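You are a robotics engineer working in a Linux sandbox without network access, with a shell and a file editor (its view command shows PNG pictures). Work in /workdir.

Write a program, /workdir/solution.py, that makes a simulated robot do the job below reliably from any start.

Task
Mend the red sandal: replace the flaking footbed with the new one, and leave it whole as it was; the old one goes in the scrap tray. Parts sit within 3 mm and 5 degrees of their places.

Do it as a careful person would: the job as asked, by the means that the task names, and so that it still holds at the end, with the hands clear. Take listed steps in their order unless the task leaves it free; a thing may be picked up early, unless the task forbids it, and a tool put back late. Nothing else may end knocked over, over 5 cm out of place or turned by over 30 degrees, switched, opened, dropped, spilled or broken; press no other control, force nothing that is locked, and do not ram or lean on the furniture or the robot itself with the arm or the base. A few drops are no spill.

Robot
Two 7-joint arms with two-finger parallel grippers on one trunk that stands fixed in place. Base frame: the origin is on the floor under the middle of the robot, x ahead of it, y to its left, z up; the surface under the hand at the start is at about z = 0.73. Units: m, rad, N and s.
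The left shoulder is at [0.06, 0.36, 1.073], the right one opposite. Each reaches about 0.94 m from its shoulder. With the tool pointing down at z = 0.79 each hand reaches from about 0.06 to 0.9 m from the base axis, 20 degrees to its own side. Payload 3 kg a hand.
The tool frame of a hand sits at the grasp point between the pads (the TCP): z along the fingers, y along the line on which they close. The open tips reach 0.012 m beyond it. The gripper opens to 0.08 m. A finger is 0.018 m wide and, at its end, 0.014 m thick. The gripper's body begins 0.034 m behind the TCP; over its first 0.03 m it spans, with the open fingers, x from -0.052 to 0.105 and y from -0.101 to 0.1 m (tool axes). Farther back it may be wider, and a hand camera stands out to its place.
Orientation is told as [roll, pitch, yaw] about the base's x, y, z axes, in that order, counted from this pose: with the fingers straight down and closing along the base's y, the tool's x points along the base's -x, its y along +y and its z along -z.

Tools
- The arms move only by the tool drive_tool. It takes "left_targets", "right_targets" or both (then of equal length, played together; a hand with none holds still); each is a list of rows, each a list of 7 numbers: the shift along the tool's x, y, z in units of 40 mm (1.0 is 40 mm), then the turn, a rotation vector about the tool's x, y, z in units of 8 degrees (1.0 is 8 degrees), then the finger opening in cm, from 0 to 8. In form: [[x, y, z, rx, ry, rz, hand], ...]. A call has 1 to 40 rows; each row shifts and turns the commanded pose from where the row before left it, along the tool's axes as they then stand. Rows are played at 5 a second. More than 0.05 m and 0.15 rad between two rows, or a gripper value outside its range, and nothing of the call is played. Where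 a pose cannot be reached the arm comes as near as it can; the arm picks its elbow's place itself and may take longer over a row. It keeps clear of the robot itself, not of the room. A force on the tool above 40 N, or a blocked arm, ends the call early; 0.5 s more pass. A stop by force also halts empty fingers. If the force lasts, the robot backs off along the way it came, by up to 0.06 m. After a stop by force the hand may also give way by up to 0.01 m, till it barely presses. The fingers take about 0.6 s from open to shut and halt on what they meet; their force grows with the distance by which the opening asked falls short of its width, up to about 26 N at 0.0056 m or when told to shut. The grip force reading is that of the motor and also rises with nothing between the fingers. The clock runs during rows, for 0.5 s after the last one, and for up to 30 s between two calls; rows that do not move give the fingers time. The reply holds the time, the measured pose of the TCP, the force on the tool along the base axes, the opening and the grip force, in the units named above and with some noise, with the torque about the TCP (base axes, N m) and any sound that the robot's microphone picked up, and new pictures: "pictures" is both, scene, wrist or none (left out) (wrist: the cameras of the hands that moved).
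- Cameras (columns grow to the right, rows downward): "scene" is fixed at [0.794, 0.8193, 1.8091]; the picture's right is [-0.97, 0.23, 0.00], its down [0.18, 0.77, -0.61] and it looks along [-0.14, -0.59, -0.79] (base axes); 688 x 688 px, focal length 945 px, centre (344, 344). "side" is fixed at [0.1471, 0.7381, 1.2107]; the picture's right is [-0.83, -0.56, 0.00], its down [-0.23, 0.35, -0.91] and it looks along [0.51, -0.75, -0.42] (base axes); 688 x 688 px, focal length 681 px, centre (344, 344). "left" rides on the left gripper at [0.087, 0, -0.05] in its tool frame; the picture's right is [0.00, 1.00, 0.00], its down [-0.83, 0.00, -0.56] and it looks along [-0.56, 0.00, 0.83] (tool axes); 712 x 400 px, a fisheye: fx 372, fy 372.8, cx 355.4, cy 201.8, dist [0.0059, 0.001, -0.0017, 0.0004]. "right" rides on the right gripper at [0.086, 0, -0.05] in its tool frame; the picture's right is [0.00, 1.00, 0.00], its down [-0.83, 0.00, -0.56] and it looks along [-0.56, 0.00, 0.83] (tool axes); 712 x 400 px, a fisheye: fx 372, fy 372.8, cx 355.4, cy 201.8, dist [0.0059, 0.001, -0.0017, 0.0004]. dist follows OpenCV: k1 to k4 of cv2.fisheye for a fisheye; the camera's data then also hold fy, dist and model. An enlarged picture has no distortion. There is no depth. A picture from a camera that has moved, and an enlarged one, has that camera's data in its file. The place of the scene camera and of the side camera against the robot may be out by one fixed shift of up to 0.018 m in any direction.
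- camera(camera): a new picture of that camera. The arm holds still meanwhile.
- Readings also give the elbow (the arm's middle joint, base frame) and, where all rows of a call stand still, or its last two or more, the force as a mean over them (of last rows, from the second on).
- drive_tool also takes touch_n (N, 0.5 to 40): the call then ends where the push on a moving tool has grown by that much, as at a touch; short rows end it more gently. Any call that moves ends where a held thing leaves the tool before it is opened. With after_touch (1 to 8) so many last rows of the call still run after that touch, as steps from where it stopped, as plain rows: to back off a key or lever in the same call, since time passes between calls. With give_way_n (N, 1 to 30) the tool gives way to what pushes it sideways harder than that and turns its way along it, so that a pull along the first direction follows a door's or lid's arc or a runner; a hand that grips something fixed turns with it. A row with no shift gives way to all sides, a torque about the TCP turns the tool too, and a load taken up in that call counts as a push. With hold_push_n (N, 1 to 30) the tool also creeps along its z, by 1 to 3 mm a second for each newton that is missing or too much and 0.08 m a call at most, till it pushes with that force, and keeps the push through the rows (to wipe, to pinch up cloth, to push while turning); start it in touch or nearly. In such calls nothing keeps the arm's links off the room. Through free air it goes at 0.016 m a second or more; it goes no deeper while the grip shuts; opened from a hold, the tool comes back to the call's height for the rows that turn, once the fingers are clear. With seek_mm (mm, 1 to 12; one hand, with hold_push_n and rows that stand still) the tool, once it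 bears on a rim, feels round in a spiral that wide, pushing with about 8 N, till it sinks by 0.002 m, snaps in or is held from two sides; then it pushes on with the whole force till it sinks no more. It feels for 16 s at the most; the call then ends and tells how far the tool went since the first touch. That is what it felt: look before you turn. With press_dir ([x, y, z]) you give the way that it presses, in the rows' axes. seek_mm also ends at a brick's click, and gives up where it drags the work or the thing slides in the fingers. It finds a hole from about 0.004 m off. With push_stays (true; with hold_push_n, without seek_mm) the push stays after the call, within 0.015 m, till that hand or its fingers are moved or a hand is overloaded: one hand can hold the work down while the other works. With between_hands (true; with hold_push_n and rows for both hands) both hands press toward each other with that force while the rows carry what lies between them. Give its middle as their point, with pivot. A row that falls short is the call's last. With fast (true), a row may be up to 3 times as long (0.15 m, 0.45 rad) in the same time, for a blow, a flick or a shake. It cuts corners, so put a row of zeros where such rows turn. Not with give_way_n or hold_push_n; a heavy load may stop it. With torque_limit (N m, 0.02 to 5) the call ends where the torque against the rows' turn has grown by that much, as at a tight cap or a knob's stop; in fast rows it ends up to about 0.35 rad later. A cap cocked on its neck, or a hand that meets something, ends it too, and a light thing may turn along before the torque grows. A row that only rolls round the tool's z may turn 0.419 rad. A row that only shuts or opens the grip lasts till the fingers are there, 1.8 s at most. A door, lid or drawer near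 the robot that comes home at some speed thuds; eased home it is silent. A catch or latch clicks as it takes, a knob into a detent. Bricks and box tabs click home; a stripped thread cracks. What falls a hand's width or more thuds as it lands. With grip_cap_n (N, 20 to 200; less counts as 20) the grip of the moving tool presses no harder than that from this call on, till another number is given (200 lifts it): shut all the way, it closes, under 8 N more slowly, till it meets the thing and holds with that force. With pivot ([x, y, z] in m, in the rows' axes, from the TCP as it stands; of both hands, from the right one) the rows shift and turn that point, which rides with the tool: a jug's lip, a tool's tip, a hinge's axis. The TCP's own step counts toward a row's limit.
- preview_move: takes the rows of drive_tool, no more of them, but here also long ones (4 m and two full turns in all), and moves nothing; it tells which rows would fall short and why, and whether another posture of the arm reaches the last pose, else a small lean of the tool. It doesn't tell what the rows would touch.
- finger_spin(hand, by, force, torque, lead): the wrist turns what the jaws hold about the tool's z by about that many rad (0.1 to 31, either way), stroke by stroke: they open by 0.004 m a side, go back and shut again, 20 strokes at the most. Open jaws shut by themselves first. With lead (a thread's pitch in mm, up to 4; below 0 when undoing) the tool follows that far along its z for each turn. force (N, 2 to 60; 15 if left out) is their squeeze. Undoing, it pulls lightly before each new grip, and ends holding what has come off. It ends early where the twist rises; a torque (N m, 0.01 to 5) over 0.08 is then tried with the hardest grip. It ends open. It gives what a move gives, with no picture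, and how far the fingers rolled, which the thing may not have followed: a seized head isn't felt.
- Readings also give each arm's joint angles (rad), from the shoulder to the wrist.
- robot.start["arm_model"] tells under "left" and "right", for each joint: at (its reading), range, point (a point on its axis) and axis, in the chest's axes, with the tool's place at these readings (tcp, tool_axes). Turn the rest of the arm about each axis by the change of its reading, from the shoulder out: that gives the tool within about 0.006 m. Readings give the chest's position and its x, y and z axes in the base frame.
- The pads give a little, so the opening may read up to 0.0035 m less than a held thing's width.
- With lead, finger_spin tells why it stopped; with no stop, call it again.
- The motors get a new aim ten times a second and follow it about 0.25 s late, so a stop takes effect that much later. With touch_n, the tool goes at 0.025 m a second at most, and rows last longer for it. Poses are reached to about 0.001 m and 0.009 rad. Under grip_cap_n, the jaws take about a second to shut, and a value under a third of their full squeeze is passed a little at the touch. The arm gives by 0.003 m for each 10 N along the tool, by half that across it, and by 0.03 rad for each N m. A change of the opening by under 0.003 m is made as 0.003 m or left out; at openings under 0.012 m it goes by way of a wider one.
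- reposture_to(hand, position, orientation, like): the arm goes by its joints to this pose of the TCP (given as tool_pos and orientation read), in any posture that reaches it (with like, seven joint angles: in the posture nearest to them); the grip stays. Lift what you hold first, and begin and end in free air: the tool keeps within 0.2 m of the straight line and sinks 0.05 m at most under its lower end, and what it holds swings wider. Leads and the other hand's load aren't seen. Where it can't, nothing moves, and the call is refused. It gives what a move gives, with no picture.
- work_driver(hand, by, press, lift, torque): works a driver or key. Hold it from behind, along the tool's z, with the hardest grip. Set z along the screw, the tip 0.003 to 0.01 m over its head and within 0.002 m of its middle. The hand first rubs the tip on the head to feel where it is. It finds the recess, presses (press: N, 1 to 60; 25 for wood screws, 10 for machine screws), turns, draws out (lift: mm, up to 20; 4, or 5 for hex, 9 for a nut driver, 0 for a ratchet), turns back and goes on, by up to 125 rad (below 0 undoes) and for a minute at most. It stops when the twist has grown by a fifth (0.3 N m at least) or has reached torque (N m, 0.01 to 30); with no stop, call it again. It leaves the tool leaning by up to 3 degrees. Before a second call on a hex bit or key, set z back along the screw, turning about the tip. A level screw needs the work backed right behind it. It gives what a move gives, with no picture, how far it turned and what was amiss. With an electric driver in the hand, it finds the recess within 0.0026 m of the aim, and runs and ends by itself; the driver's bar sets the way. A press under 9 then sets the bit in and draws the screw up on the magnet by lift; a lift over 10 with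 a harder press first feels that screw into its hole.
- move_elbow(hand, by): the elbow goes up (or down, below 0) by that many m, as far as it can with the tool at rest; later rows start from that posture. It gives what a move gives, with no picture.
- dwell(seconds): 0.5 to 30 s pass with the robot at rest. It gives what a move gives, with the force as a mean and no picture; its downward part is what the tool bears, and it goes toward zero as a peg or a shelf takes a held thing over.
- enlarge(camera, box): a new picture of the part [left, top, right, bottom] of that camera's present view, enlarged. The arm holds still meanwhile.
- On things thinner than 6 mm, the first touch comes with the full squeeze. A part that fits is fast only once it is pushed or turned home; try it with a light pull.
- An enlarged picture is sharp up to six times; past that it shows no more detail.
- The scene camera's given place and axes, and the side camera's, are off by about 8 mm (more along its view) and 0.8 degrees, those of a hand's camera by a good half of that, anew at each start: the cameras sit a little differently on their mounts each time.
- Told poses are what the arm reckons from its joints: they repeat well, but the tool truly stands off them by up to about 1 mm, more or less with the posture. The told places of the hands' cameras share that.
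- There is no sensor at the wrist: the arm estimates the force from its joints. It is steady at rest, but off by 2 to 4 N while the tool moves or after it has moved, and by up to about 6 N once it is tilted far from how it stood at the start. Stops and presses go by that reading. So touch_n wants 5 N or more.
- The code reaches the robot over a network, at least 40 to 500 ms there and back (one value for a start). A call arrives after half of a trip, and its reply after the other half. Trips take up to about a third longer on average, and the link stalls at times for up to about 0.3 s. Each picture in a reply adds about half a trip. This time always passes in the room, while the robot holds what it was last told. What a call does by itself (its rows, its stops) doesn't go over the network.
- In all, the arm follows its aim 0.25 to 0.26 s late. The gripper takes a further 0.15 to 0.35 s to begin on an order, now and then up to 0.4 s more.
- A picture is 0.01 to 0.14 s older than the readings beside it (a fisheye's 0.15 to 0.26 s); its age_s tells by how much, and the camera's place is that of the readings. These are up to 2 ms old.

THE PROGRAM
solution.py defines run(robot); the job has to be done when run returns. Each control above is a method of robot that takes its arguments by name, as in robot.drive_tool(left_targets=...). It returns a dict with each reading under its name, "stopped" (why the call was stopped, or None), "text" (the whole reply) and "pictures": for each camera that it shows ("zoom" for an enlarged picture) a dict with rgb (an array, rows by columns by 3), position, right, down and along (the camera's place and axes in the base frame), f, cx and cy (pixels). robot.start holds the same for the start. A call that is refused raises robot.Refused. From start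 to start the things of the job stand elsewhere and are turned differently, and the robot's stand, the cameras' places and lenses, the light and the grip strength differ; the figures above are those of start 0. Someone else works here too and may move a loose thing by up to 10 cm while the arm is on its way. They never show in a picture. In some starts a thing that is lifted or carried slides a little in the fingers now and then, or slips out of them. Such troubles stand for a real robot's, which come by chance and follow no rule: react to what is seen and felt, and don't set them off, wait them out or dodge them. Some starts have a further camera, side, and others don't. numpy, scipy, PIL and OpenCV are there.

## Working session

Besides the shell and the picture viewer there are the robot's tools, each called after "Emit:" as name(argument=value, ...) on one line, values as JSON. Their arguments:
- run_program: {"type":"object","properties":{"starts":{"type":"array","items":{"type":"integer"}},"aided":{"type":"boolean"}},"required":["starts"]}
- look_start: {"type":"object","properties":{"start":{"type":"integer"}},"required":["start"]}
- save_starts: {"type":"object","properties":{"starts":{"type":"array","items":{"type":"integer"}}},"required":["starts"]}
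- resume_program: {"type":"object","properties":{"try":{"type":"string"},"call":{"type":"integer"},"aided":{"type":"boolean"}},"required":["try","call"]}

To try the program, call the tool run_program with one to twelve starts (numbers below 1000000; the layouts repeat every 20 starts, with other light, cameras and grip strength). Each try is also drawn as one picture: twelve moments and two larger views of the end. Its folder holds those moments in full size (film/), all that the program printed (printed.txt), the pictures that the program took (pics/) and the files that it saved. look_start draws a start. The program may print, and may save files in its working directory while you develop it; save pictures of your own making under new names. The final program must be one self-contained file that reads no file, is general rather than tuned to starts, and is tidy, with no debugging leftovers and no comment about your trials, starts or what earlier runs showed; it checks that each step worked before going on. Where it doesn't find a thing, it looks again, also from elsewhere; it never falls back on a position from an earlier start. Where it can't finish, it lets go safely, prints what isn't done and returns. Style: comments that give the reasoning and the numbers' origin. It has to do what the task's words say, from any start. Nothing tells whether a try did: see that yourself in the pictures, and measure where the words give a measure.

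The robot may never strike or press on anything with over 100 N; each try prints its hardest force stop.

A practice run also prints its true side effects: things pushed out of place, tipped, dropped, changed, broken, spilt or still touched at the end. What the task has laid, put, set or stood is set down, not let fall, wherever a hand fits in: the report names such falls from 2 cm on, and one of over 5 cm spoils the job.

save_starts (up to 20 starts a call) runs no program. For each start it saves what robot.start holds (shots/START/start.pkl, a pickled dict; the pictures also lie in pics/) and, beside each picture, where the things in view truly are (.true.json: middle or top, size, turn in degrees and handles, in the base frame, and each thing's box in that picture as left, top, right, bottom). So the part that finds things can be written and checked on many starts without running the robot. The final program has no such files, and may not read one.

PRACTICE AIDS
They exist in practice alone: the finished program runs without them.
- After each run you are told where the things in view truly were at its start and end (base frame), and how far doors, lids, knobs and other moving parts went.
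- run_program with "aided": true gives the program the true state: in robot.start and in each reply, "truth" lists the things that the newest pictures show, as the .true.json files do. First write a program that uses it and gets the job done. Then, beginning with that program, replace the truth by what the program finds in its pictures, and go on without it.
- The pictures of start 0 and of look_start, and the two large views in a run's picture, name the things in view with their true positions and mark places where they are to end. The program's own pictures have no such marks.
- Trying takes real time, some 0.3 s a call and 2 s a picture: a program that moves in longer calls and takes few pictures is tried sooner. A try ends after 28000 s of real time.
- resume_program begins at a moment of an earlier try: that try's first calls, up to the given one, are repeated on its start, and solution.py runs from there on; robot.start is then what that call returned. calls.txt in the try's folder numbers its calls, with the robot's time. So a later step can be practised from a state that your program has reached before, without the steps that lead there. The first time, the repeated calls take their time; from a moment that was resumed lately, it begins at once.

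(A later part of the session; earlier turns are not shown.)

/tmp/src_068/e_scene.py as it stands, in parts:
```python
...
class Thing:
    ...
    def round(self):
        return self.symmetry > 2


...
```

Emit:
run_program(starts=[400,401,402,403,404,405,406,407,408,409,410,411])

```text
start 400: the program ran to its end; ended at 893 s after 521 calls; force stops 0; side effects: none; picture: runs/068_start400/film.png
truly, at the start (base frame, m): red sandal sole middle [0.611, 0.072, 0.747], turned -92.0 degrees; new footbed middle [0.622, 0.34, 0.748], turned 0.0 degrees; heel pad middle [0.613, 0.162, 0.757], turned -92.0 degrees; toe strap middle [0.609, 0.017, 0.775], turned -92.0 degrees; ankle strap middle [0.613, 0.15, 0.786], turned -92.0 degrees; brass cap middle [0.551, 0.019, 0.763], turned -92.0 degrees; brass cap middle [0.667, 0.015, 0.763], turned -92.0 degrees; brass cap middle [0.563, 0.133, 0.763], turned -92.0 degrees; brass cap middle [0.661, 0.13, 0.763], turned -92.0 degrees; flaking footbed middle [0.611, 0.072, 0.751], turned -92.0 degrees; scrap tray top [0.584, -0.197, 0.734], turned -95.0 degrees; scrap tray middle [0.584, -0.197, 0.745], turned -95.0 degrees
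truly, at the end (base frame, m): red sandal sole middle [0.608, 0.072, 0.747], turned -91.0 degrees; new footbed middle [0.608, 0.072, 0.751], turned -91.0 degrees; heel pad middle [0.608, 0.161, 0.757], turned -110.0 degrees; toe strap middle [0.608, 0.017, 0.775], turned -91.0 degrees; ankle strap middle [0.608, 0.15, 0.786], turned -90.0 degrees; brass cap middle [0.55, 0.018, 0.763], turned -89.0 degrees; brass cap middle [0.666, 0.016, 0.763], turned -91.0 degrees; brass cap middle [0.56, 0.133, 0.763], turned -90.0 degrees; brass cap middle [0.658, 0.132, 0.763], turned -90.0 degrees; flaking footbed middle [0.583, -0.196, 0.736], turned -5.0 degrees; scrap tray top [0.584, -0.197, 0.734], turned -95.0 degrees; scrap tray middle [0.584, -0.197, 0.745], turned -95.0 degrees; leaflet middle [0.879, 0.112, 0.863], turned -88.0 degrees
Setback: the fingers missed the heel pad.
Done.

start 401: the program ran to its end; ended at 858 s after 483 calls; force stops 0; side effects: none; picture: runs/068_start401/film.png
truly, at the start (base frame, m): red sandal sole middle [0.614, -0.073, 0.747], turned -103.0 degrees; new footbed middle [0.672, 0.19, 0.748], turned 0.0 degrees; heel pad middle [0.634, 0.015, 0.757], turned -103.0 degrees; toe strap middle [0.602, -0.126, 0.775], turned -103.0 degrees; ankle strap middle [0.631, 0.003, 0.786], turned -103.0 degrees; brass cap middle [0.545, -0.113, 0.763], turned -103.0 degrees; brass cap middle [0.658, -0.139, 0.763], turned -103.0 degrees; brass cap middle [0.58, -0.003, 0.763], turned -103.0 degrees; brass cap middle [0.675, -0.025, 0.763], turned -103.0 degrees; flaking footbed middle [0.614, -0.073, 0.751], turned -103.0 degrees; scrap tray top [0.641, -0.385, 0.734], turned -103.0 degrees; scrap tray middle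 [0.641, -0.385, 0.745], turned -103.0 degrees; leaflet middle [0.94, -0.093, 0.863], turned -91.0 degrees
truly, at the end (base frame, m): red sandal sole middle [0.612, -0.072, 0.747], turned -100.0 degrees; new footbed middle [0.612, -0.072, 0.751], turned -101.0 degrees; heel pad middle [0.628, 0.017, 0.757], turned -101.0 degrees; toe strap middle [0.602, -0.126, 0.775], turned -101.0 degrees; ankle strap middle [0.626, 0.004, 0.786], turned -100.0 degrees; brass cap middle [0.545, -0.115, 0.763], turned -100.0 degrees; brass cap middle [0.659, -0.137, 0.763], turned -101.0 degrees; brass cap middle [0.575, -0.004, 0.763], turned -101.0 degrees; brass cap middle [0.671, -0.022, 0.763], turned -101.0 degrees; flaking footbed middle [0.644, -0.385, 0.736], turned -13.0 degrees; scrap tray top [0.641, -0.385, 0.734], turned -103.0 degrees; scrap tray middle [0.641, -0.385, 0.745], turned -103.0 degrees
Done.

start 402: the program ran to its end; ended at 719 s after 481 calls; force stops 0; side effects: none; picture: runs/068_start402/film.png
truly, at the start (base frame, m): red sandal sole middle [0.614, 0.106, 0.747], turned -121.0 degrees; new footbed middle [0.672, 0.34, 0.748], turned 0.0 degrees; heel pad middle [0.661, 0.184, 0.757], turned -121.0 degrees; toe strap middle [0.586, 0.059, 0.775], turned -121.0 degrees; ankle strap middle [0.654, 0.173, 0.786], turned -121.0 degrees; brass cap middle [0.536, 0.089, 0.763], turned -121.0 degrees; brass cap middle [0.636, 0.029, 0.763], turned -121.0 degrees; brass cap middle [0.603, 0.183, 0.763], turned -121.0 degrees; brass cap middle [0.687, 0.133, 0.763], turned -121.0 degrees; flaking footbed middle [0.614, 0.106, 0.751], turned -121.0 degrees; scrap tray top [0.581, -0.23, 0.734], turned -78.0 degrees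; scrap tray middle [0.581, -0.23, 0.745], turned -78.0 degrees; leaflet middle [0.909, 0.026, 0.863], turned -94.0 degrees
truly, at the end (base frame, m): red sandal sole middle [0.613, 0.107, 0.747], turned -119.0 degrees; new footbed middle [0.613, 0.107, 0.751], turned -119.0 degrees; heel pad middle [0.656, 0.186, 0.757], turned -121.0 degrees; toe strap middle [0.586, 0.059, 0.775], turned -120.0 degrees; ankle strap middle [0.65, 0.175, 0.786], turned -119.0 degrees; brass cap middle [0.535, 0.088, 0.763], turned -118.0 degrees; brass cap middle [0.636, 0.031, 0.763], turned -120.0 degrees; brass cap middle [0.6, 0.183, 0.763], turned -120.0 degrees; brass cap middle [0.685, 0.135, 0.763], turned -119.0 degrees; flaking footbed middle [0.579, -0.23, 0.736], turned 13.0 degrees; scrap tray top [0.581, -0.23, 0.734], turned -78.0 degrees; scrap tray middle [0.581, -0.23, 0.745], turned -78.0 degrees
Done.

start 403: the program ran to its end; ended at 852 s after 526 calls; force stops 0; side effects: none; picture: runs/068_start403/film.png
truly, at the start (base frame, m): red sandal sole middle [0.671, 0.091, 0.747], turned -90.0 degrees; new footbed middle [0.672, 0.34, 0.748], turned 0.0 degrees; heel pad middle [0.671, 0.182, 0.757], turned -90.0 degrees; toe strap middle [0.671, 0.037, 0.775], turned -90.0 degrees; ankle strap middle [0.671, 0.169, 0.786], turned -90.0 degrees; brass cap middle [0.613, 0.036, 0.763], turned -90.0 degrees; brass cap middle [0.729, 0.037, 0.763], turned -90.0 degrees; brass cap middle [0.622, 0.151, 0.763], turned -90.0 degrees; brass cap middle [0.72, 0.152, 0.763], turned -90.0 degrees; flaking footbed middle [0.671, 0.092, 0.751], turned -90.0 degrees; scrap tray top [0.665, -0.249, 0.734], turned -79.0 degrees; scrap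 tray middle [0.665, -0.249, 0.745], turned -79.0 degrees
truly, at the end (base frame, m): red sandal sole middle [0.67, 0.091, 0.747], turned -88.0 degrees; new footbed middle [0.669, 0.092, 0.751], turned -88.0 degrees; heel pad middle [0.666, 0.182, 0.757], turned -83.0 degrees; toe strap middle [0.672, 0.036, 0.775], turned -89.0 degrees; ankle strap middle [0.667, 0.169, 0.786], turned -88.0 degrees; brass cap middle [0.613, 0.035, 0.763], turned -88.0 degrees; brass cap middle [0.729, 0.038, 0.763], turned -88.0 degrees; brass cap middle [0.619, 0.15, 0.763], turned -88.0 degrees; brass cap middle [0.717, 0.153, 0.763], turned -89.0 degrees; flaking footbed middle [0.663, -0.249, 0.736], turned 11.0 degrees; scrap tray top [0.665, -0.249, 0.734], turned -79.0 degrees; scrap tray middle [0.665, -0.249, 0.745], turned -79.0 degrees
Setback: the fingers missed the ankle strap.
Done.

start 404: the program ran to its end; ended at 837 s after 481 calls; force stops 0; side effects: none; picture: runs/068_start404/film.png
truly, at the start (base frame, m): red sandal sole middle [0.548, -0.086, 0.747], turned -63.0 degrees; new footbed middle [0.622, 0.24, 0.748], turned 0.0 degrees; heel pad middle [0.507, -0.006, 0.757], turned -63.0 degrees; toe strap middle [0.573, -0.135, 0.775], turned -63.0 degrees; ankle strap middle [0.513, -0.016, 0.786], turned -63.0 degrees; brass cap middle [0.521, -0.161, 0.763], turned -63.0 degrees; brass cap middle [0.625, -0.108, 0.763], turned -63.0 degrees; brass cap middle [0.477, -0.054, 0.763], turned -63.0 degrees; brass cap middle [0.564, -0.01, 0.763], turned -63.0 degrees; flaking footbed middle [0.548, -0.086, 0.751], turned -63.0 degrees; scrap tray top [0.673, -0.357, 0.734], turned -87.0 degrees; leaflet middle [0.87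, 0.044, 0.863], turned -89.0 degrees; scrap tray middle [0.673, -0.357, 0.745], turned -87.0 degrees
truly, at the end (base frame, m): red sandal sole middle [0.547, -0.087, 0.747], turned -62.0 degrees; new footbed middle [0.547, -0.086, 0.751], turned -62.0 degrees; heel pad middle [0.504, -0.008, 0.757], turned -63.0 degrees; toe strap middle [0.573, -0.135, 0.775], turned -63.0 degrees; ankle strap middle [0.51, -0.018, 0.786], turned -61.0 degrees; brass cap middle [0.522, -0.162, 0.763], turned -62.0 degrees; brass cap middle [0.624, -0.108, 0.763], turned -64.0 degrees; brass cap middle [0.476, -0.056, 0.763], turned -63.0 degrees; brass cap middle [0.562, -0.01, 0.763], turned -63.0 degrees; flaking footbed middle [0.672, -0.356, 0.736], turned 3.0 degrees; scrap tray top [0.673, -0.357, 0.734], turned -87.0 degrees; scrap tray middle [0.673, -0.357, 0.745], turned -87.0 degrees
Done.

start 405: the program ran to its end; ended at 772 s after 494 calls; force stops 0; side effects: none; picture: runs/068_start405/film.png
truly, at the start (base frame, m): red sandal sole middle [0.688, -0.039, 0.747], turned -55.0 degrees; new footbed middle [0.822, 0.29, 0.748], turned 0.0 degrees; heel pad middle [0.636, 0.035, 0.757], turned -55.0 degrees; toe strap middle [0.719, -0.084, 0.775], turned -55.0 degrees; ankle strap middle [0.643, 0.025, 0.786], turned -55.0 degrees; brass cap middle [0.671, -0.117, 0.763], turned -55.0 degrees; brass cap middle [0.767, -0.051, 0.763], turned -55.0 degrees; brass cap middle [0.613, -0.017, 0.763], turned -55.0 degrees; brass cap middle [0.694, 0.039, 0.763], turned -55.0 degrees; flaking footbed middle [0.688, -0.039, 0.751], turned -55.0 degrees; scrap tray top [0.813, -0.316, 0.734], turned -97.0 degrees; scrap tray middle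 [0.813, -0.316, 0.745], turned -97.0 degrees
truly, at the end (base frame, m): red sandal sole middle [0.686, -0.04, 0.747], turned -54.0 degrees; new footbed middle [0.686, -0.04, 0.751], turned -54.0 degrees; heel pad middle [0.633, 0.032, 0.757], turned -58.0 degrees; toe strap middle [0.719, -0.084, 0.775], turned -55.0 degrees; ankle strap middle [0.64, 0.023, 0.786], turned -53.0 degrees; brass cap middle [0.672, -0.118, 0.763], turned -53.0 degrees; brass cap middle [0.766, -0.05, 0.763], turned -54.0 degrees; brass cap middle [0.611, -0.02, 0.763], turned -54.0 degrees; brass cap middle [0.69, 0.038, 0.763], turned -53.0 degrees; flaking footbed middle [0.812, -0.314, 0.736], turned -7.0 degrees; scrap tray top [0.813, -0.316, 0.734], turned -97.0 degrees; scrap tray middle [0.813, -0.316, 0.745], turned -97.0 degrees
Done.

start 406: the program ran to its end; ended at 844 s after 523 calls; force stops 0; side effects: none; picture: runs/068_start406/film.png
truly, at the start (base frame, m): red sandal sole middle [0.502, 0.025, 0.747], turned -95.0 degrees; new footbed middle [0.622, 0.34, 0.748], turned 0.0 degrees; heel pad middle [0.51, 0.114, 0.757], turned -95.0 degrees; toe strap middle [0.498, -0.03, 0.775], turned -95.0 degrees; ankle strap middle [0.509, 0.102, 0.786], turned -95.0 degrees; brass cap middle [0.44, -0.025, 0.763], turned -95.0 degrees; brass cap middle [0.556, -0.035, 0.763], turned -95.0 degrees; brass cap middle [0.459, 0.089, 0.763], turned -95.0 degrees; brass cap middle [0.556, 0.08, 0.763], turned -95.0 degrees; flaking footbed middle [0.502, 0.025, 0.751], turned -95.0 degrees; scrap tray top [0.613, -0.249, 0.734], turned -101.0 degrees; scrap tray middle [0.613, -0.249, 0.745], turned -101.0 degrees; leaflet middle [0.875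, 0.112, 0.863], turned -85.0 degrees
truly, at the end (base frame, m): red sandal sole middle [0.502, 0.025, 0.747], turned -94.0 degrees; new footbed middle [0.501, 0.026, 0.751], turned -94.0 degrees; heel pad middle [0.507, 0.115, 0.757], turned -105.0 degrees; toe strap middle [0.498, -0.029, 0.775], turned -94.0 degrees; ankle strap middle [0.506, 0.103, 0.786], turned -93.0 degrees; brass cap middle [0.44, -0.026, 0.763], turned -94.0 degrees; brass cap middle [0.556, -0.033, 0.763], turned -94.0 degrees; brass cap middle [0.457, 0.088, 0.763], turned -94.0 degrees; brass cap middle [0.554, 0.082, 0.763], turned -93.0 degrees; flaking footbed middle [0.613, -0.245, 0.736], turned -11.0 degrees; scrap tray top [0.613, -0.249, 0.734], turned -101.0 degrees; scrap tray middle [0.613, -0.249, 0.745], turned -101.0 degrees; leaflet middle [0.875, 0.112, 0.863], turned -85.0 degrees
Setback: the fingers missed the heel pad.
Done.

start 407: the program ran to its end; ended at 749 s after 486 calls; force stops 0; side effects: none; picture: runs/068_start407/film.png
truly, at the start (base frame, m): red sandal sole middle [0.545, -0.096, 0.747], turned -127.0 degrees; new footbed middle [0.622, 0.19, 0.748], turned 0.0 degrees; heel pad middle [0.599, -0.024, 0.757], turned -127.0 degrees; toe strap middle [0.511, -0.14, 0.775], turned -127.0 degrees; ankle strap middle [0.592, -0.034, 0.786], turned -127.0 degrees; brass cap middle [0.465, -0.105, 0.763], turned -127.0 degrees; brass cap middle [0.558, -0.175, 0.763], turned -127.0 degrees; brass cap middle [0.542, -0.019, 0.763], turned -127.0 degrees; brass cap middle [0.62, -0.078, 0.763], turned -127.0 degrees; flaking footbed middle [0.545, -0.096, 0.751], turned -127.0 degrees; scrap tray top [0.564, -0.371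, 0.734], turned -86.0 degrees; scrap tray middle [0.564, -0.371, 0.745], turned -86.0 degrees; leaflet middle [0.891, -0.076, 0.863], turned -90.0 degrees
truly, at the end (base frame, m): red sandal sole middle [0.544, -0.095, 0.747], turned -126.0 degrees; new footbed middle [0.544, -0.095, 0.751], turned -126.0 degrees; heel pad middle [0.596, -0.022, 0.757], turned -129.0 degrees; toe strap middle [0.512, -0.139, 0.775], turned -127.0 degrees; ankle strap middle [0.59, -0.031, 0.786], turned -126.0 degrees; brass cap middle [0.465, -0.105, 0.763], turned -126.0 degrees; brass cap middle [0.559, -0.173, 0.763], turned -126.0 degrees; brass cap middle [0.54, -0.017, 0.763], turned -126.0 degrees; brass cap middle [0.619, -0.075, 0.763], turned -126.0 degrees; flaking footbed middle [0.563, -0.371, 0.736], turned 4.0 degrees; scrap tray top [0.564, -0.371, 0.734], turned -86.0 degrees; scrap tray middle [0.564, -0.371, 0.745], turned -86.0 degrees
Done.

start 408: the program ran to its end; ended at 910 s after 501 calls; force stops 1, the hardest at 40 N; side effects: none; picture: runs/068_start408/film.png
truly, at the start (base frame, m): red sandal sole middle [0.443, 0.11, 0.747], turned -47.0 degrees; new footbed middle [0.622, 0.34, 0.748], turned 0.0 degrees; heel pad middle [0.381, 0.175, 0.757], turned -47.0 degrees; toe strap middle [0.481, 0.07, 0.775], turned -47.0 degrees; ankle strap middle [0.39, 0.167, 0.786], turned -47.0 degrees; brass cap middle [0.439, 0.03, 0.763], turned -47.0 degrees; brass cap middle [0.523, 0.11, 0.763], turned -47.0 degrees; brass cap middle [0.366, 0.12, 0.763], turned -47.0 degrees; brass cap middle [0.438, 0.187, 0.763], turned -47.0 degrees; flaking footbed middle [0.443, 0.11, 0.751], turned -47.0 degrees; scrap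 tray top [0.535, -0.226, 0.734], turned -73.0 degrees; scrap tray middle [0.535, -0.226, 0.745], turned -73.0 degrees; leaflet middle [0.889, 0.199, 0.863], turned -93.0 degrees
truly, at the end (base frame, m): red sandal sole middle [0.443, 0.109, 0.747], turned -46.0 degrees; new footbed middle [0.443, 0.109, 0.751], turned -46.0 degrees; heel pad middle [0.38, 0.173, 0.757], turned -49.0 degrees; toe strap middle [0.482, 0.07, 0.775], turned -46.0 degrees; ankle strap middle [0.388, 0.164, 0.786], turned -45.0 degrees; brass cap middle [0.44, 0.029, 0.763], turned -44.0 degrees; brass cap middle [0.523, 0.11, 0.763], turned -46.0 degrees; brass cap middle [0.366, 0.118, 0.763], turned -47.0 degrees; brass cap middle [0.436, 0.186, 0.763], turned -45.0 degrees; flaking footbed middle [0.533, -0.224, 0.736], turned 18.0 degrees; scrap tray top [0.535, -0.226, 0.734], turned -73.0 degrees; scrap tray middle [0.535, -0.226, 0.745], turned -73.0 degrees; leaflet middle [0.889, 0.199, 0.863], turned -93.0 degrees
Done.

start 409: the program ran to its end; ended at 797 s after 472 calls; force stops 0; side effects: none; picture: runs/068_start409/film.png
truly, at the start (base frame, m): red sandal sole middle [0.554, 0.012, 0.747], turned -55.0 degrees; new footbed middle [0.672, 0.24, 0.748], turned 0.0 degrees; heel pad middle [0.502, 0.086, 0.757], turned -55.0 degrees; toe strap middle [0.586, -0.032, 0.775], turned -55.0 degrees; ankle strap middle [0.509, 0.076, 0.786], turned -55.0 degrees; brass cap middle [0.538, -0.066, 0.763], turned -55.0 degrees; brass cap middle [0.633, 0.001, 0.763], turned -55.0 degrees; brass cap middle [0.479, 0.033, 0.763], turned -55.0 degrees; brass cap middle [0.559, 0.09, 0.763], turned -55.0 degrees; flaking footbed middle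 [0.554, 0.012, 0.751], turned -55.0 degrees; scrap tray top [0.614, -0.335, 0.734], turned -103.0 degrees; scrap tray middle [0.614, -0.335, 0.745], turned -103.0 degrees
truly, at the end (base frame, m): red sandal sole middle [0.553, 0.011, 0.747], turned -54.0 degrees; new footbed middle [0.552, 0.011, 0.751], turned -53.0 degrees; heel pad middle [0.498, 0.083, 0.757], turned -53.0 degrees; toe strap middle [0.586, -0.033, 0.775], turned -54.0 degrees; ankle strap middle [0.506, 0.074, 0.786], turned -53.0 degrees; brass cap middle [0.539, -0.067, 0.763], turned -53.0 degrees; brass cap middle [0.633, 0.002, 0.763], turned -54.0 degrees; brass cap middle [0.478, 0.031, 0.763], turned -54.0 degrees; brass cap middle [0.557, 0.089, 0.763], turned -54.0 degrees; flaking footbed middle [0.614, -0.334, 0.736], turned -13.0 degrees; scrap tray top [0.614, -0.335, 0.734], turned -103.0 degrees; scrap tray middle [0.614, -0.335, 0.745], turned -103.0 degrees
Done.

start 410: the program ran to its end; ended at 858 s after 531 calls; force stops 0; side effects: none; picture: runs/068_start410/film.png
truly, at the start (base frame, m): red sandal sole middle [0.505, 0.047, 0.747], turned -112.0 degrees; new footbed middle [0.622, 0.34, 0.748], turned 0.0 degrees; heel pad middle [0.539, 0.13, 0.757], turned -112.0 degrees; toe strap middle [0.485, -0.004, 0.775], turned -112.0 degrees; ankle strap middle [0.534, 0.119, 0.786], turned -112.0 degrees; brass cap middle [0.431, 0.018, 0.763], turned -112.0 degrees; brass cap middle [0.539, -0.026, 0.763], turned -112.0 degrees; brass cap middle [0.482, 0.121, 0.763], turned -112.0 degrees; brass cap middle [0.573, 0.084, 0.763], turned -112.0 degrees; flaking footbed middle [0.505, 0.047, 0.751], turned -112.0 degrees; scrap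 tray top [0.618, -0.223, 0.734], turned -95.0 degrees; scrap tray middle [0.618, -0.223, 0.745], turned -95.0 degrees; leaflet middle [0.878, 0.132, 0.863], turned -90.0 degrees
truly, at the end (base frame, m): red sandal sole middle [0.503, 0.048, 0.747], turned -108.0 degrees; new footbed middle [0.502, 0.047, 0.751], turned -108.0 degrees; heel pad middle [0.529, 0.133, 0.757], turned -119.0 degrees; toe strap middle [0.485, -0.004, 0.775], turned -109.0 degrees; ankle strap middle [0.526, 0.122, 0.786], turned -108.0 degrees; brass cap middle [0.43, 0.014, 0.763], turned -107.0 degrees; brass cap middle [0.54, -0.023, 0.763], turned -108.0 degrees; brass cap middle [0.475, 0.12, 0.763], turned -84.0 degrees; brass cap middle [0.568, 0.089, 0.763], turned -108.0 degrees; flaking footbed middle [0.617, -0.223, 0.736], turned -4.0 degrees; scrap tray top [0.618, -0.223, 0.734], turned -95.0 degrees; scrap tray middle [0.618, -0.223, 0.745], turned -95.0 degrees; leaflet middle [0.878, 0.132, 0.863], turned -90.0 degrees
Setback: the fingers missed the heel pad.
Done.

start 411: the program ran to its end; ended at 825 s after 535 calls; force stops 0; side effects: none; picture: runs/068_start411/film.png
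truly, at the start (base frame, m): red sandal sole middle [0.474, -0.029, 0.747], turned -140.0 degrees; new footbed middle [0.622, 0.29, 0.748], turned 0.0 degrees; heel pad middle [0.543, 0.029, 0.757], turned -140.0 degrees; toe strap middle [0.432, -0.064, 0.775], turned -140.0 degrees; ankle strap middle [0.534, 0.022, 0.786], turned -140.0 degrees; brass cap middle [0.395, -0.019, 0.763], turned -140.0 degrees; brass cap middle [0.469, -0.108, 0.763], turned -140.0 degrees; brass cap middle [0.489, 0.048, 0.763], turned -140.0 degrees; brass cap middle [0.552, -0.027, 0.763], turned -140.0 degrees; flaking footbed middle [0.474, -0.028, 0.751], turned -140.0 degrees; scrap tray top [0.58, -0.314, 0.734], turned -89.0 degrees; scrap tray middle [0.58, -0.314, 0.745], turned -89.0 degrees; leaflet middle [0.874, 0.085, 0.863], turned -93.0 degrees
truly, at the end (base frame, m): red sandal sole middle [0.474, -0.027, 0.747], turned -139.0 degrees; new footbed middle [0.474, -0.027, 0.751], turned -139.0 degrees; heel pad middle [0.541, 0.033, 0.757], turned -138.0 degrees; toe strap middle [0.432, -0.063, 0.775], turned -139.0 degrees; ankle strap middle [0.532, 0.025, 0.786], turned -138.0 degrees; brass cap middle [0.394, -0.02, 0.763], turned -138.0 degrees; brass cap middle [0.471, -0.107, 0.763], turned -138.0 degrees; brass cap middle [0.486, 0.049, 0.763], turned -139.0 degrees; brass cap middle [0.551, -0.024, 0.763], turned -139.0 degrees; flaking footbed middle [0.581, -0.314, 0.736], turned 1.0 degrees; scrap tray top [0.58, -0.314, 0.734], turned -89.0 degrees; scrap tray middle [0.58, -0.314, 0.745], turned -89.0 degrees; leaflet middle [0.874, 0.085, 0.863], turned -93.0 degrees
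Done.
```

```bash
cd /workdir; cp solution.py /tmp/fallback_068.py; ls runs/068_start410; ls runs/068_start410/film; sed -n '/def rooms/,/def back_off/p' src/f_job.py
```

```text
calls.txt
film
film.png
pics
printed.txt
solution.py
00_0s.png
01_47s.png
02_83s.png
03_115s.png
04_164s.png
05_206s.png
06_288s.png
07_357s.png
08_496s.png
09_615s.png
10_803s.png
11_858s.png
    def rooms(self, stations):
        """The room around the sandal at stations (x, y, yaw)."""
        sandal = self.scene.sandal
        outline = sandal.mesh.cloud[::25, :2] @ [1, 1j]
        points = outline * np.exp(1j * stations[..., 2:]) + stations[..., :1] + 1j * stations[..., 1:2]
        return self.scene.room(sandal)(np.stack([points.real, points.imag], -1)).min(-1)

    def route(self, goal, swing):
        """Poses of the sandal on a way with one bend that keeps clear of everything, while it
        turns by an angle. The way is the best of 150 drawn by chance."""
        pose = self.scene.sandal.pose
        start, end = station(pose), np.r_[goal[:2, 3], heading(pose) + swing]
        bends = start + self.random.random((150, 3)) * (end - start)
        bends += self.random.normal(size=(150, 3)) * [0.04, 0.04, 0.1]
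        ways = np.concatenate([np.linspace(start, bends, 15), np.linspace(bends, end, 15)]).swapaxes(0, 1)
        rooms = self.rooms(ways)
        lengths = np.linalg.norm(np.diff(ways, axis=1) * [1, 1, 0.1], axis=2).sum(1)
        best = np.argmin(50 * (np.maximum(0.03 - rooms, 0) ** 2).sum(1) + 0.2 * lengths)
        if rooms[best].min() < min(8 * MM, rooms[best, [0, -1]].min() - MM):
            raise Setback('there is no clear way for the sandal')
        return [shift(x, y, pose[2, 3]) @ turn(z=yaw) for x, y, yaw in ways[best]]

    def slide(self, sandal, goal):
        """Guide the sandal over the table without lifting it. It turns the way round that suits
        the wrist, and in two grips if the turn is too long for one."""
        swing, targets = wrap(heading(goal) - heading(sandal.pose)), [goal]
        if abs(swing) > 90 * DEG:
            targets.append(next(T for T in self.route(goal, swing) if angle(T, sandal.pose) > abs(swing) / 2))
        hand, grip, target = self.choose(sandal, targets, sandal.grips)
        self.take_hold(hand, sandal, grip)
        swing = hand.angles(target @ inv(hand.hold))[2] - hand.angles(hand.pose)[2]
        stages = [hand.pose] + [T @ inv(hand.hold) for T in self.route(target, swing)]
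        hand.follow([T for A, B in zip(stages, stages[1:]) for T in hand.path(A, B, 12 * MM)])
        self.track(sandal, self.let_go(hand))
        if target is not goal:
            self.slide(sandal, goal)

    def turn_to_work(self, sandal, shunned=None):
        """Toe away from the robot and near its middle, so that each hand has a side to itself. With
        its middle 0.24 m from a shunned part, the straps leave room for a hand there at any yaw."""
        grid = np.mgrid[0.44:0.7:0.01, -0.12:0.125:0.01].reshape(2, -1).T
        stations = np.vstack([station(sandal.pose), level(grid, 0)])
        rooms = self.rooms(stations)
        merit = np.minimum(rooms, 0.06) - 0.2 * np.hypot(stations[:, 0] - 0.5, stations[:, 1])
        if shunned:
            apart = np.linalg.norm(stations[:, :2] - shunned.centre[:2], axis=1)
            merit += 0.5 * (rooms > 20 * MM) * np.minimum(apart, 0.24)
        merit[0] += 0.02 if abs(stations[0, 2]) < 10 * DEG else -1
        if merit.argmax():
            self.slide(sandal, shift(*stations[merit.argmax(), :2], self.scene.height))

    def put_back(self, sandal):
        """Back to where it stood, or to the nearest free place if something has been moved there."""
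        offsets = level(np.mgrid[-10:11, -10:11].reshape(2, -1).T * 0.01, 0)
        offsets = offsets[np.linalg.norm(offsets, axis=1).argsort()]
        free = self.rooms(station(self.home) + offsets) > 3 * MM
        self.slide(sandal, shift(*offsets[free.argmax()]) @ self.home)

    # ----- setbacks

    def back_off(self, hand):
```

View /workdir/runs/068_start410/film.png

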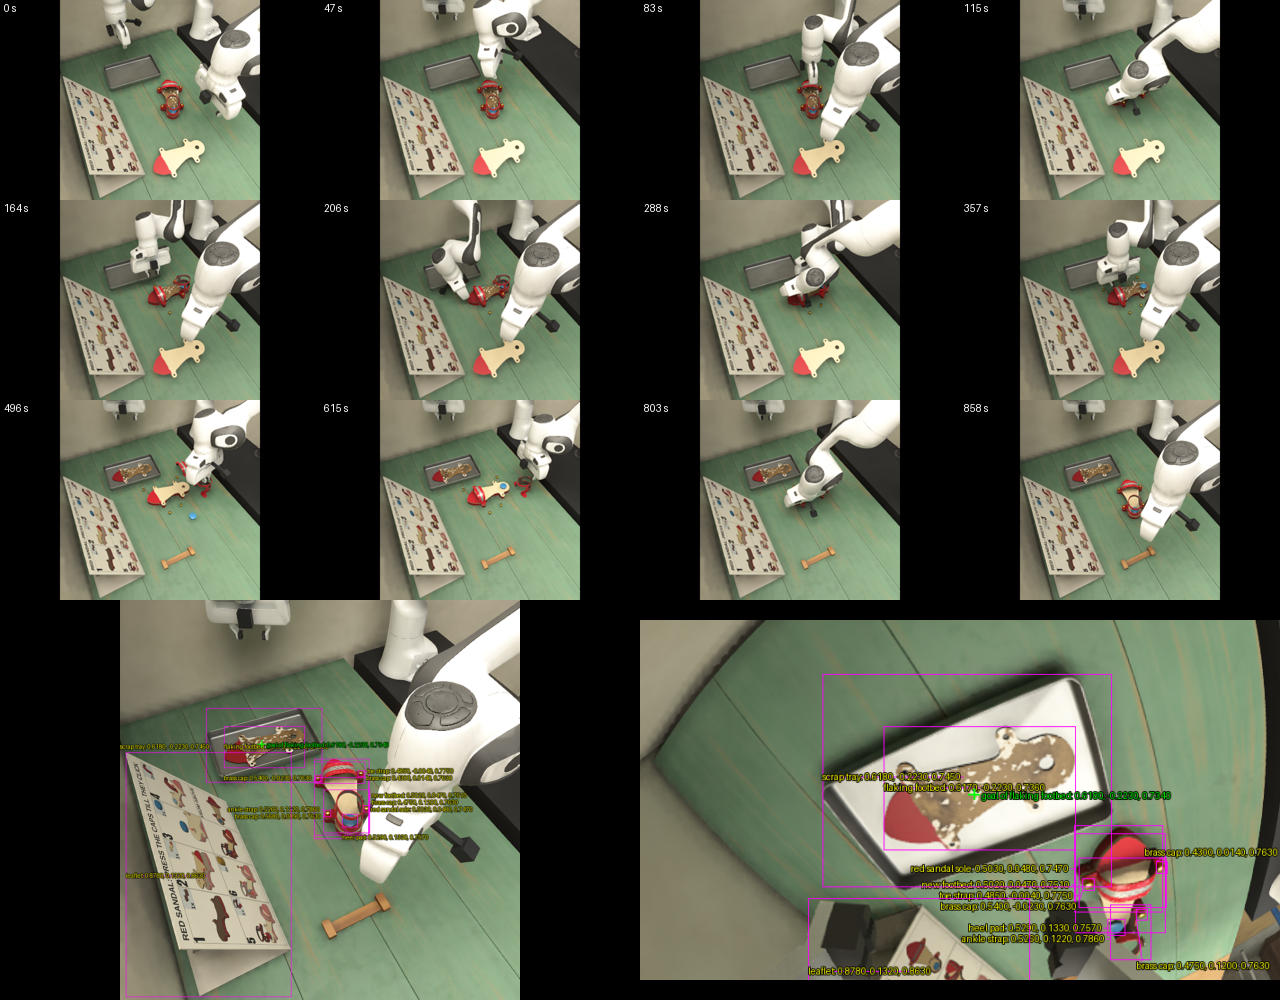

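```bash
cd /workdir; cat > /tmp/chk.py <<'P'
import numpy as np
# x y z (mm), yaw: sole, footbed, pad, toe, ankle, 4 caps ; old footbed ; tray
D={400:"608 72 747 -91 608 72 751 -91 608 161 757 -110 608 17 775 -91 608 150 786 -90 550 18 763 -89 666 16 763 -91 560 133 763 -90 658 132 763 -90 583 -196 736 -5 584 -197 734 -95",
401:"612 -72 747 -100 612 -72 751 -101 628 17 757 -101 602 -126 775 -101 626 4 786 -100 545 -115 763 -100 659 -137 763 -101 575 -4 763 -101 671 -22 763 -101 644 -385 736 -13 641 -385 734 -103",
402:"613 107 747 -119 613 107 751 -119 656 186 757 -121 586 59 775 -120 650 175 786 -119 535 88 763 -118 636 31 763 -120 600 183 763 -120 685 135 763 -119 579 -230 736 13 581 -230 734 -78",
403:"670 91 747 -88 669 92 751 -88 666 182 757 -83 672 36 775 -89 667 169 786 -88 613 35 763 -88 729 38 763 -88 619 150 763 -88 717 153 763 -89 663 -249 736 11 665 -249 734 -79",
404:"547 -87 747 -62 547 -86 751 -62 504 -8 757 -63 573 -135 775 -63 510 -18 786 -61 522 -162 763 -62 624 -108 763 -64 476 -56 763 -63 562 -10 763 -63 672 -356 736 3 673 -357 734 -87",
405:"686 -40 747 -54 686 -40 751 -54 633 32 757 -58 719 -84 775 -55 640 23 786 -53 672 -118 763 -53 766 -50 763 -54 611 -20 763 -54 690 38 763 -53 812 -314 736 -7 813 -316 734 -97",
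406:"502 25 747 -94 501 26 751 -94 507 115 757 -105 498 -29 775 -94 506 103 786 -93 440 -26 763 -94 556 -33 763 -94 457 88 763 -94 554 82 763 -93 613 -245 736 -11 613 -249 734 -101",
407:"544 -95 747 -126 544 -95 751 -126 596 -22 757 -129 512 -139 775 -127 590 -31 786 -126 465 -105 763 -126 559 -173 763 -126 540 -17 763 -126 619 -75 763 -126 563 -371 736 4 564 -371 734 -86",
408:"443 109 747 -46 443 109 751 -46 380 173 757 -49 482 70 775 -46 388 164 786 -45 440 29 763 -44 523 110 763 -46 366 118 763 -47 436 186 763 -45 533 -224 736 18 535 -226 734 -73",
409:"553 11 747 -54 552 11 751 -53 498 83 757 -53 586 -33 775 -54 506 74 786 -53 539 -67 763 -53 633 2 763 -54 478 31 763 -54 557 89 763 -54 614 -334 736 -13 614 -335 734 -103",
410:"503 48 747 -108 502 47 751 -108 529 133 757 -119 485 -4 775 -109 526 122 786 -108 430 14 763 -107 540 -23 763 -108 475 120 763 -84 568 89 763 -108 617 -223 736 -4 618 -223 734 -95",
411:"474 -27 747 -139 474 -27 751 -139 541 33 757 -138 432 -63 775 -139 532 25 786 -138 394 -20 763 -138 471 -107 763 -138 486 49 763 -139 551 -24 763 -139 581 -314 736 1 580 -314 734 -89"}
S=np.array([0,-90,55,-78,55-58j,55+58j,-60-49j,-60+49j]); Z=np.array([751,757,775,786,763,763,763,763])
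for k,s in D.items():
    a=np.array(s.split(),float).reshape(-1,4); so=a[0]; p=((a[1:9,0]-so[0])+1j*(a[1:9,1]-so[1]))*np.exp(-1j*np.radians(so[3]))
    print(k,'off',abs(p-S).round(1),'dz',abs(a[1:9,2]-Z).max(),'yaw bed/toe/ankle',a[[1,3,4],3]-so[3],'pad',a[2,3]-so[3],'caps',a[5:9,3]-so[3],'tray',np.hypot(*(a[9,:2]-a[10,:2])).round())
P
python3 /tmp/chk.py
```

```text
400 off [0.  1.9 1.  1.4 1.  1.  0.2 0.9] dz 0.0 yaw bed/toe/ankle [0. 0. 1.] pad -19.0 caps [2. 0. 1. 1.] tray 1.0
401 off [0.  0.5 0.5 0.9 1.1 1.  0.9 0.7] dz 0.0 yaw bed/toe/ankle [-1. -1.  0.] pad -1.0 caps [ 0. -1. -1. -1.] tray 3.0
402 off [0.  0.7 0.4 0.8 1.2 1.1 0.8 0.7] dz 0.0 yaw bed/toe/ankle [ 0. -1.  0.] pad -2.0 caps [ 1. -1. -1.  0.] tray 2.0
403 off [1.4 1.4 0.1 0.3 1.4 0.9 0.7 0.3] dz 0.0 yaw bed/toe/ankle [ 0. -1.  0.] pad 5.0 caps [ 0.  0.  0. -1.] tray 2.0
404 off [1.  0.9 0.6 0.4 0.9 0.3 1.1 1. ] dz 0.0 yaw bed/toe/ankle [ 0. -1.  1.] pad -1.0 caps [ 0. -2. -1. -1.] tray 1.0
405 off [0.  0.8 0.8 0.2 0.8 0.9 0.3 0.8] dz 0.0 yaw bed/toe/ankle [ 0. -1.  1.] pad -4.0 caps [1. 0. 0. 1.] tray 2.0
406 off [1.4 1.3 0.9 1.5 0.4 0.9 0.4 1.2] dz 0.0 yaw bed/toe/ankle [0. 0. 1.] pad -11.0 caps [0. 0. 0. 1.] tray 4.0
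407 off [0.  0.9 0.6 0.9 0.5 0.7 0.8 0.3] dz 0.0 yaw bed/toe/ankle [ 0. -1.  0.] pad -3.0 caps [0. 0. 0. 0.] tray 1.0
408 off [0.  0.9 1.  1.4 0.5 0.3 0.1 0.6] dz 0.0 yaw bed/toe/ankle [0. 0. 1.] pad -3.0 caps [ 2.  0. -1.  1.] tray 3.0
409 off [1.  2.3 0.8 1.2 0.8 1.6 0.3 0.8] dz 0.0 yaw bed/toe/ankle [1. 0. 1.] pad 1.0 caps [1. 0. 0. 0.] tray 1.0
410 off [1.4 1.9 1.1 1.1 0.9 1.4 0.2 0.9] dz 0.0 yaw bed/toe/ankle [ 0. -1.  0.] pad -11.0 caps [ 1.  0. 24.  0.] tray 1.0
411 off [0.  1.3 0.5 1.2 0.8 0.5 1.2 0.8] dz 0.0 yaw bed/toe/ankle [0. 0. 1.] pad 1.0 caps [1. 1. 0. 0.] tray 1.0
```

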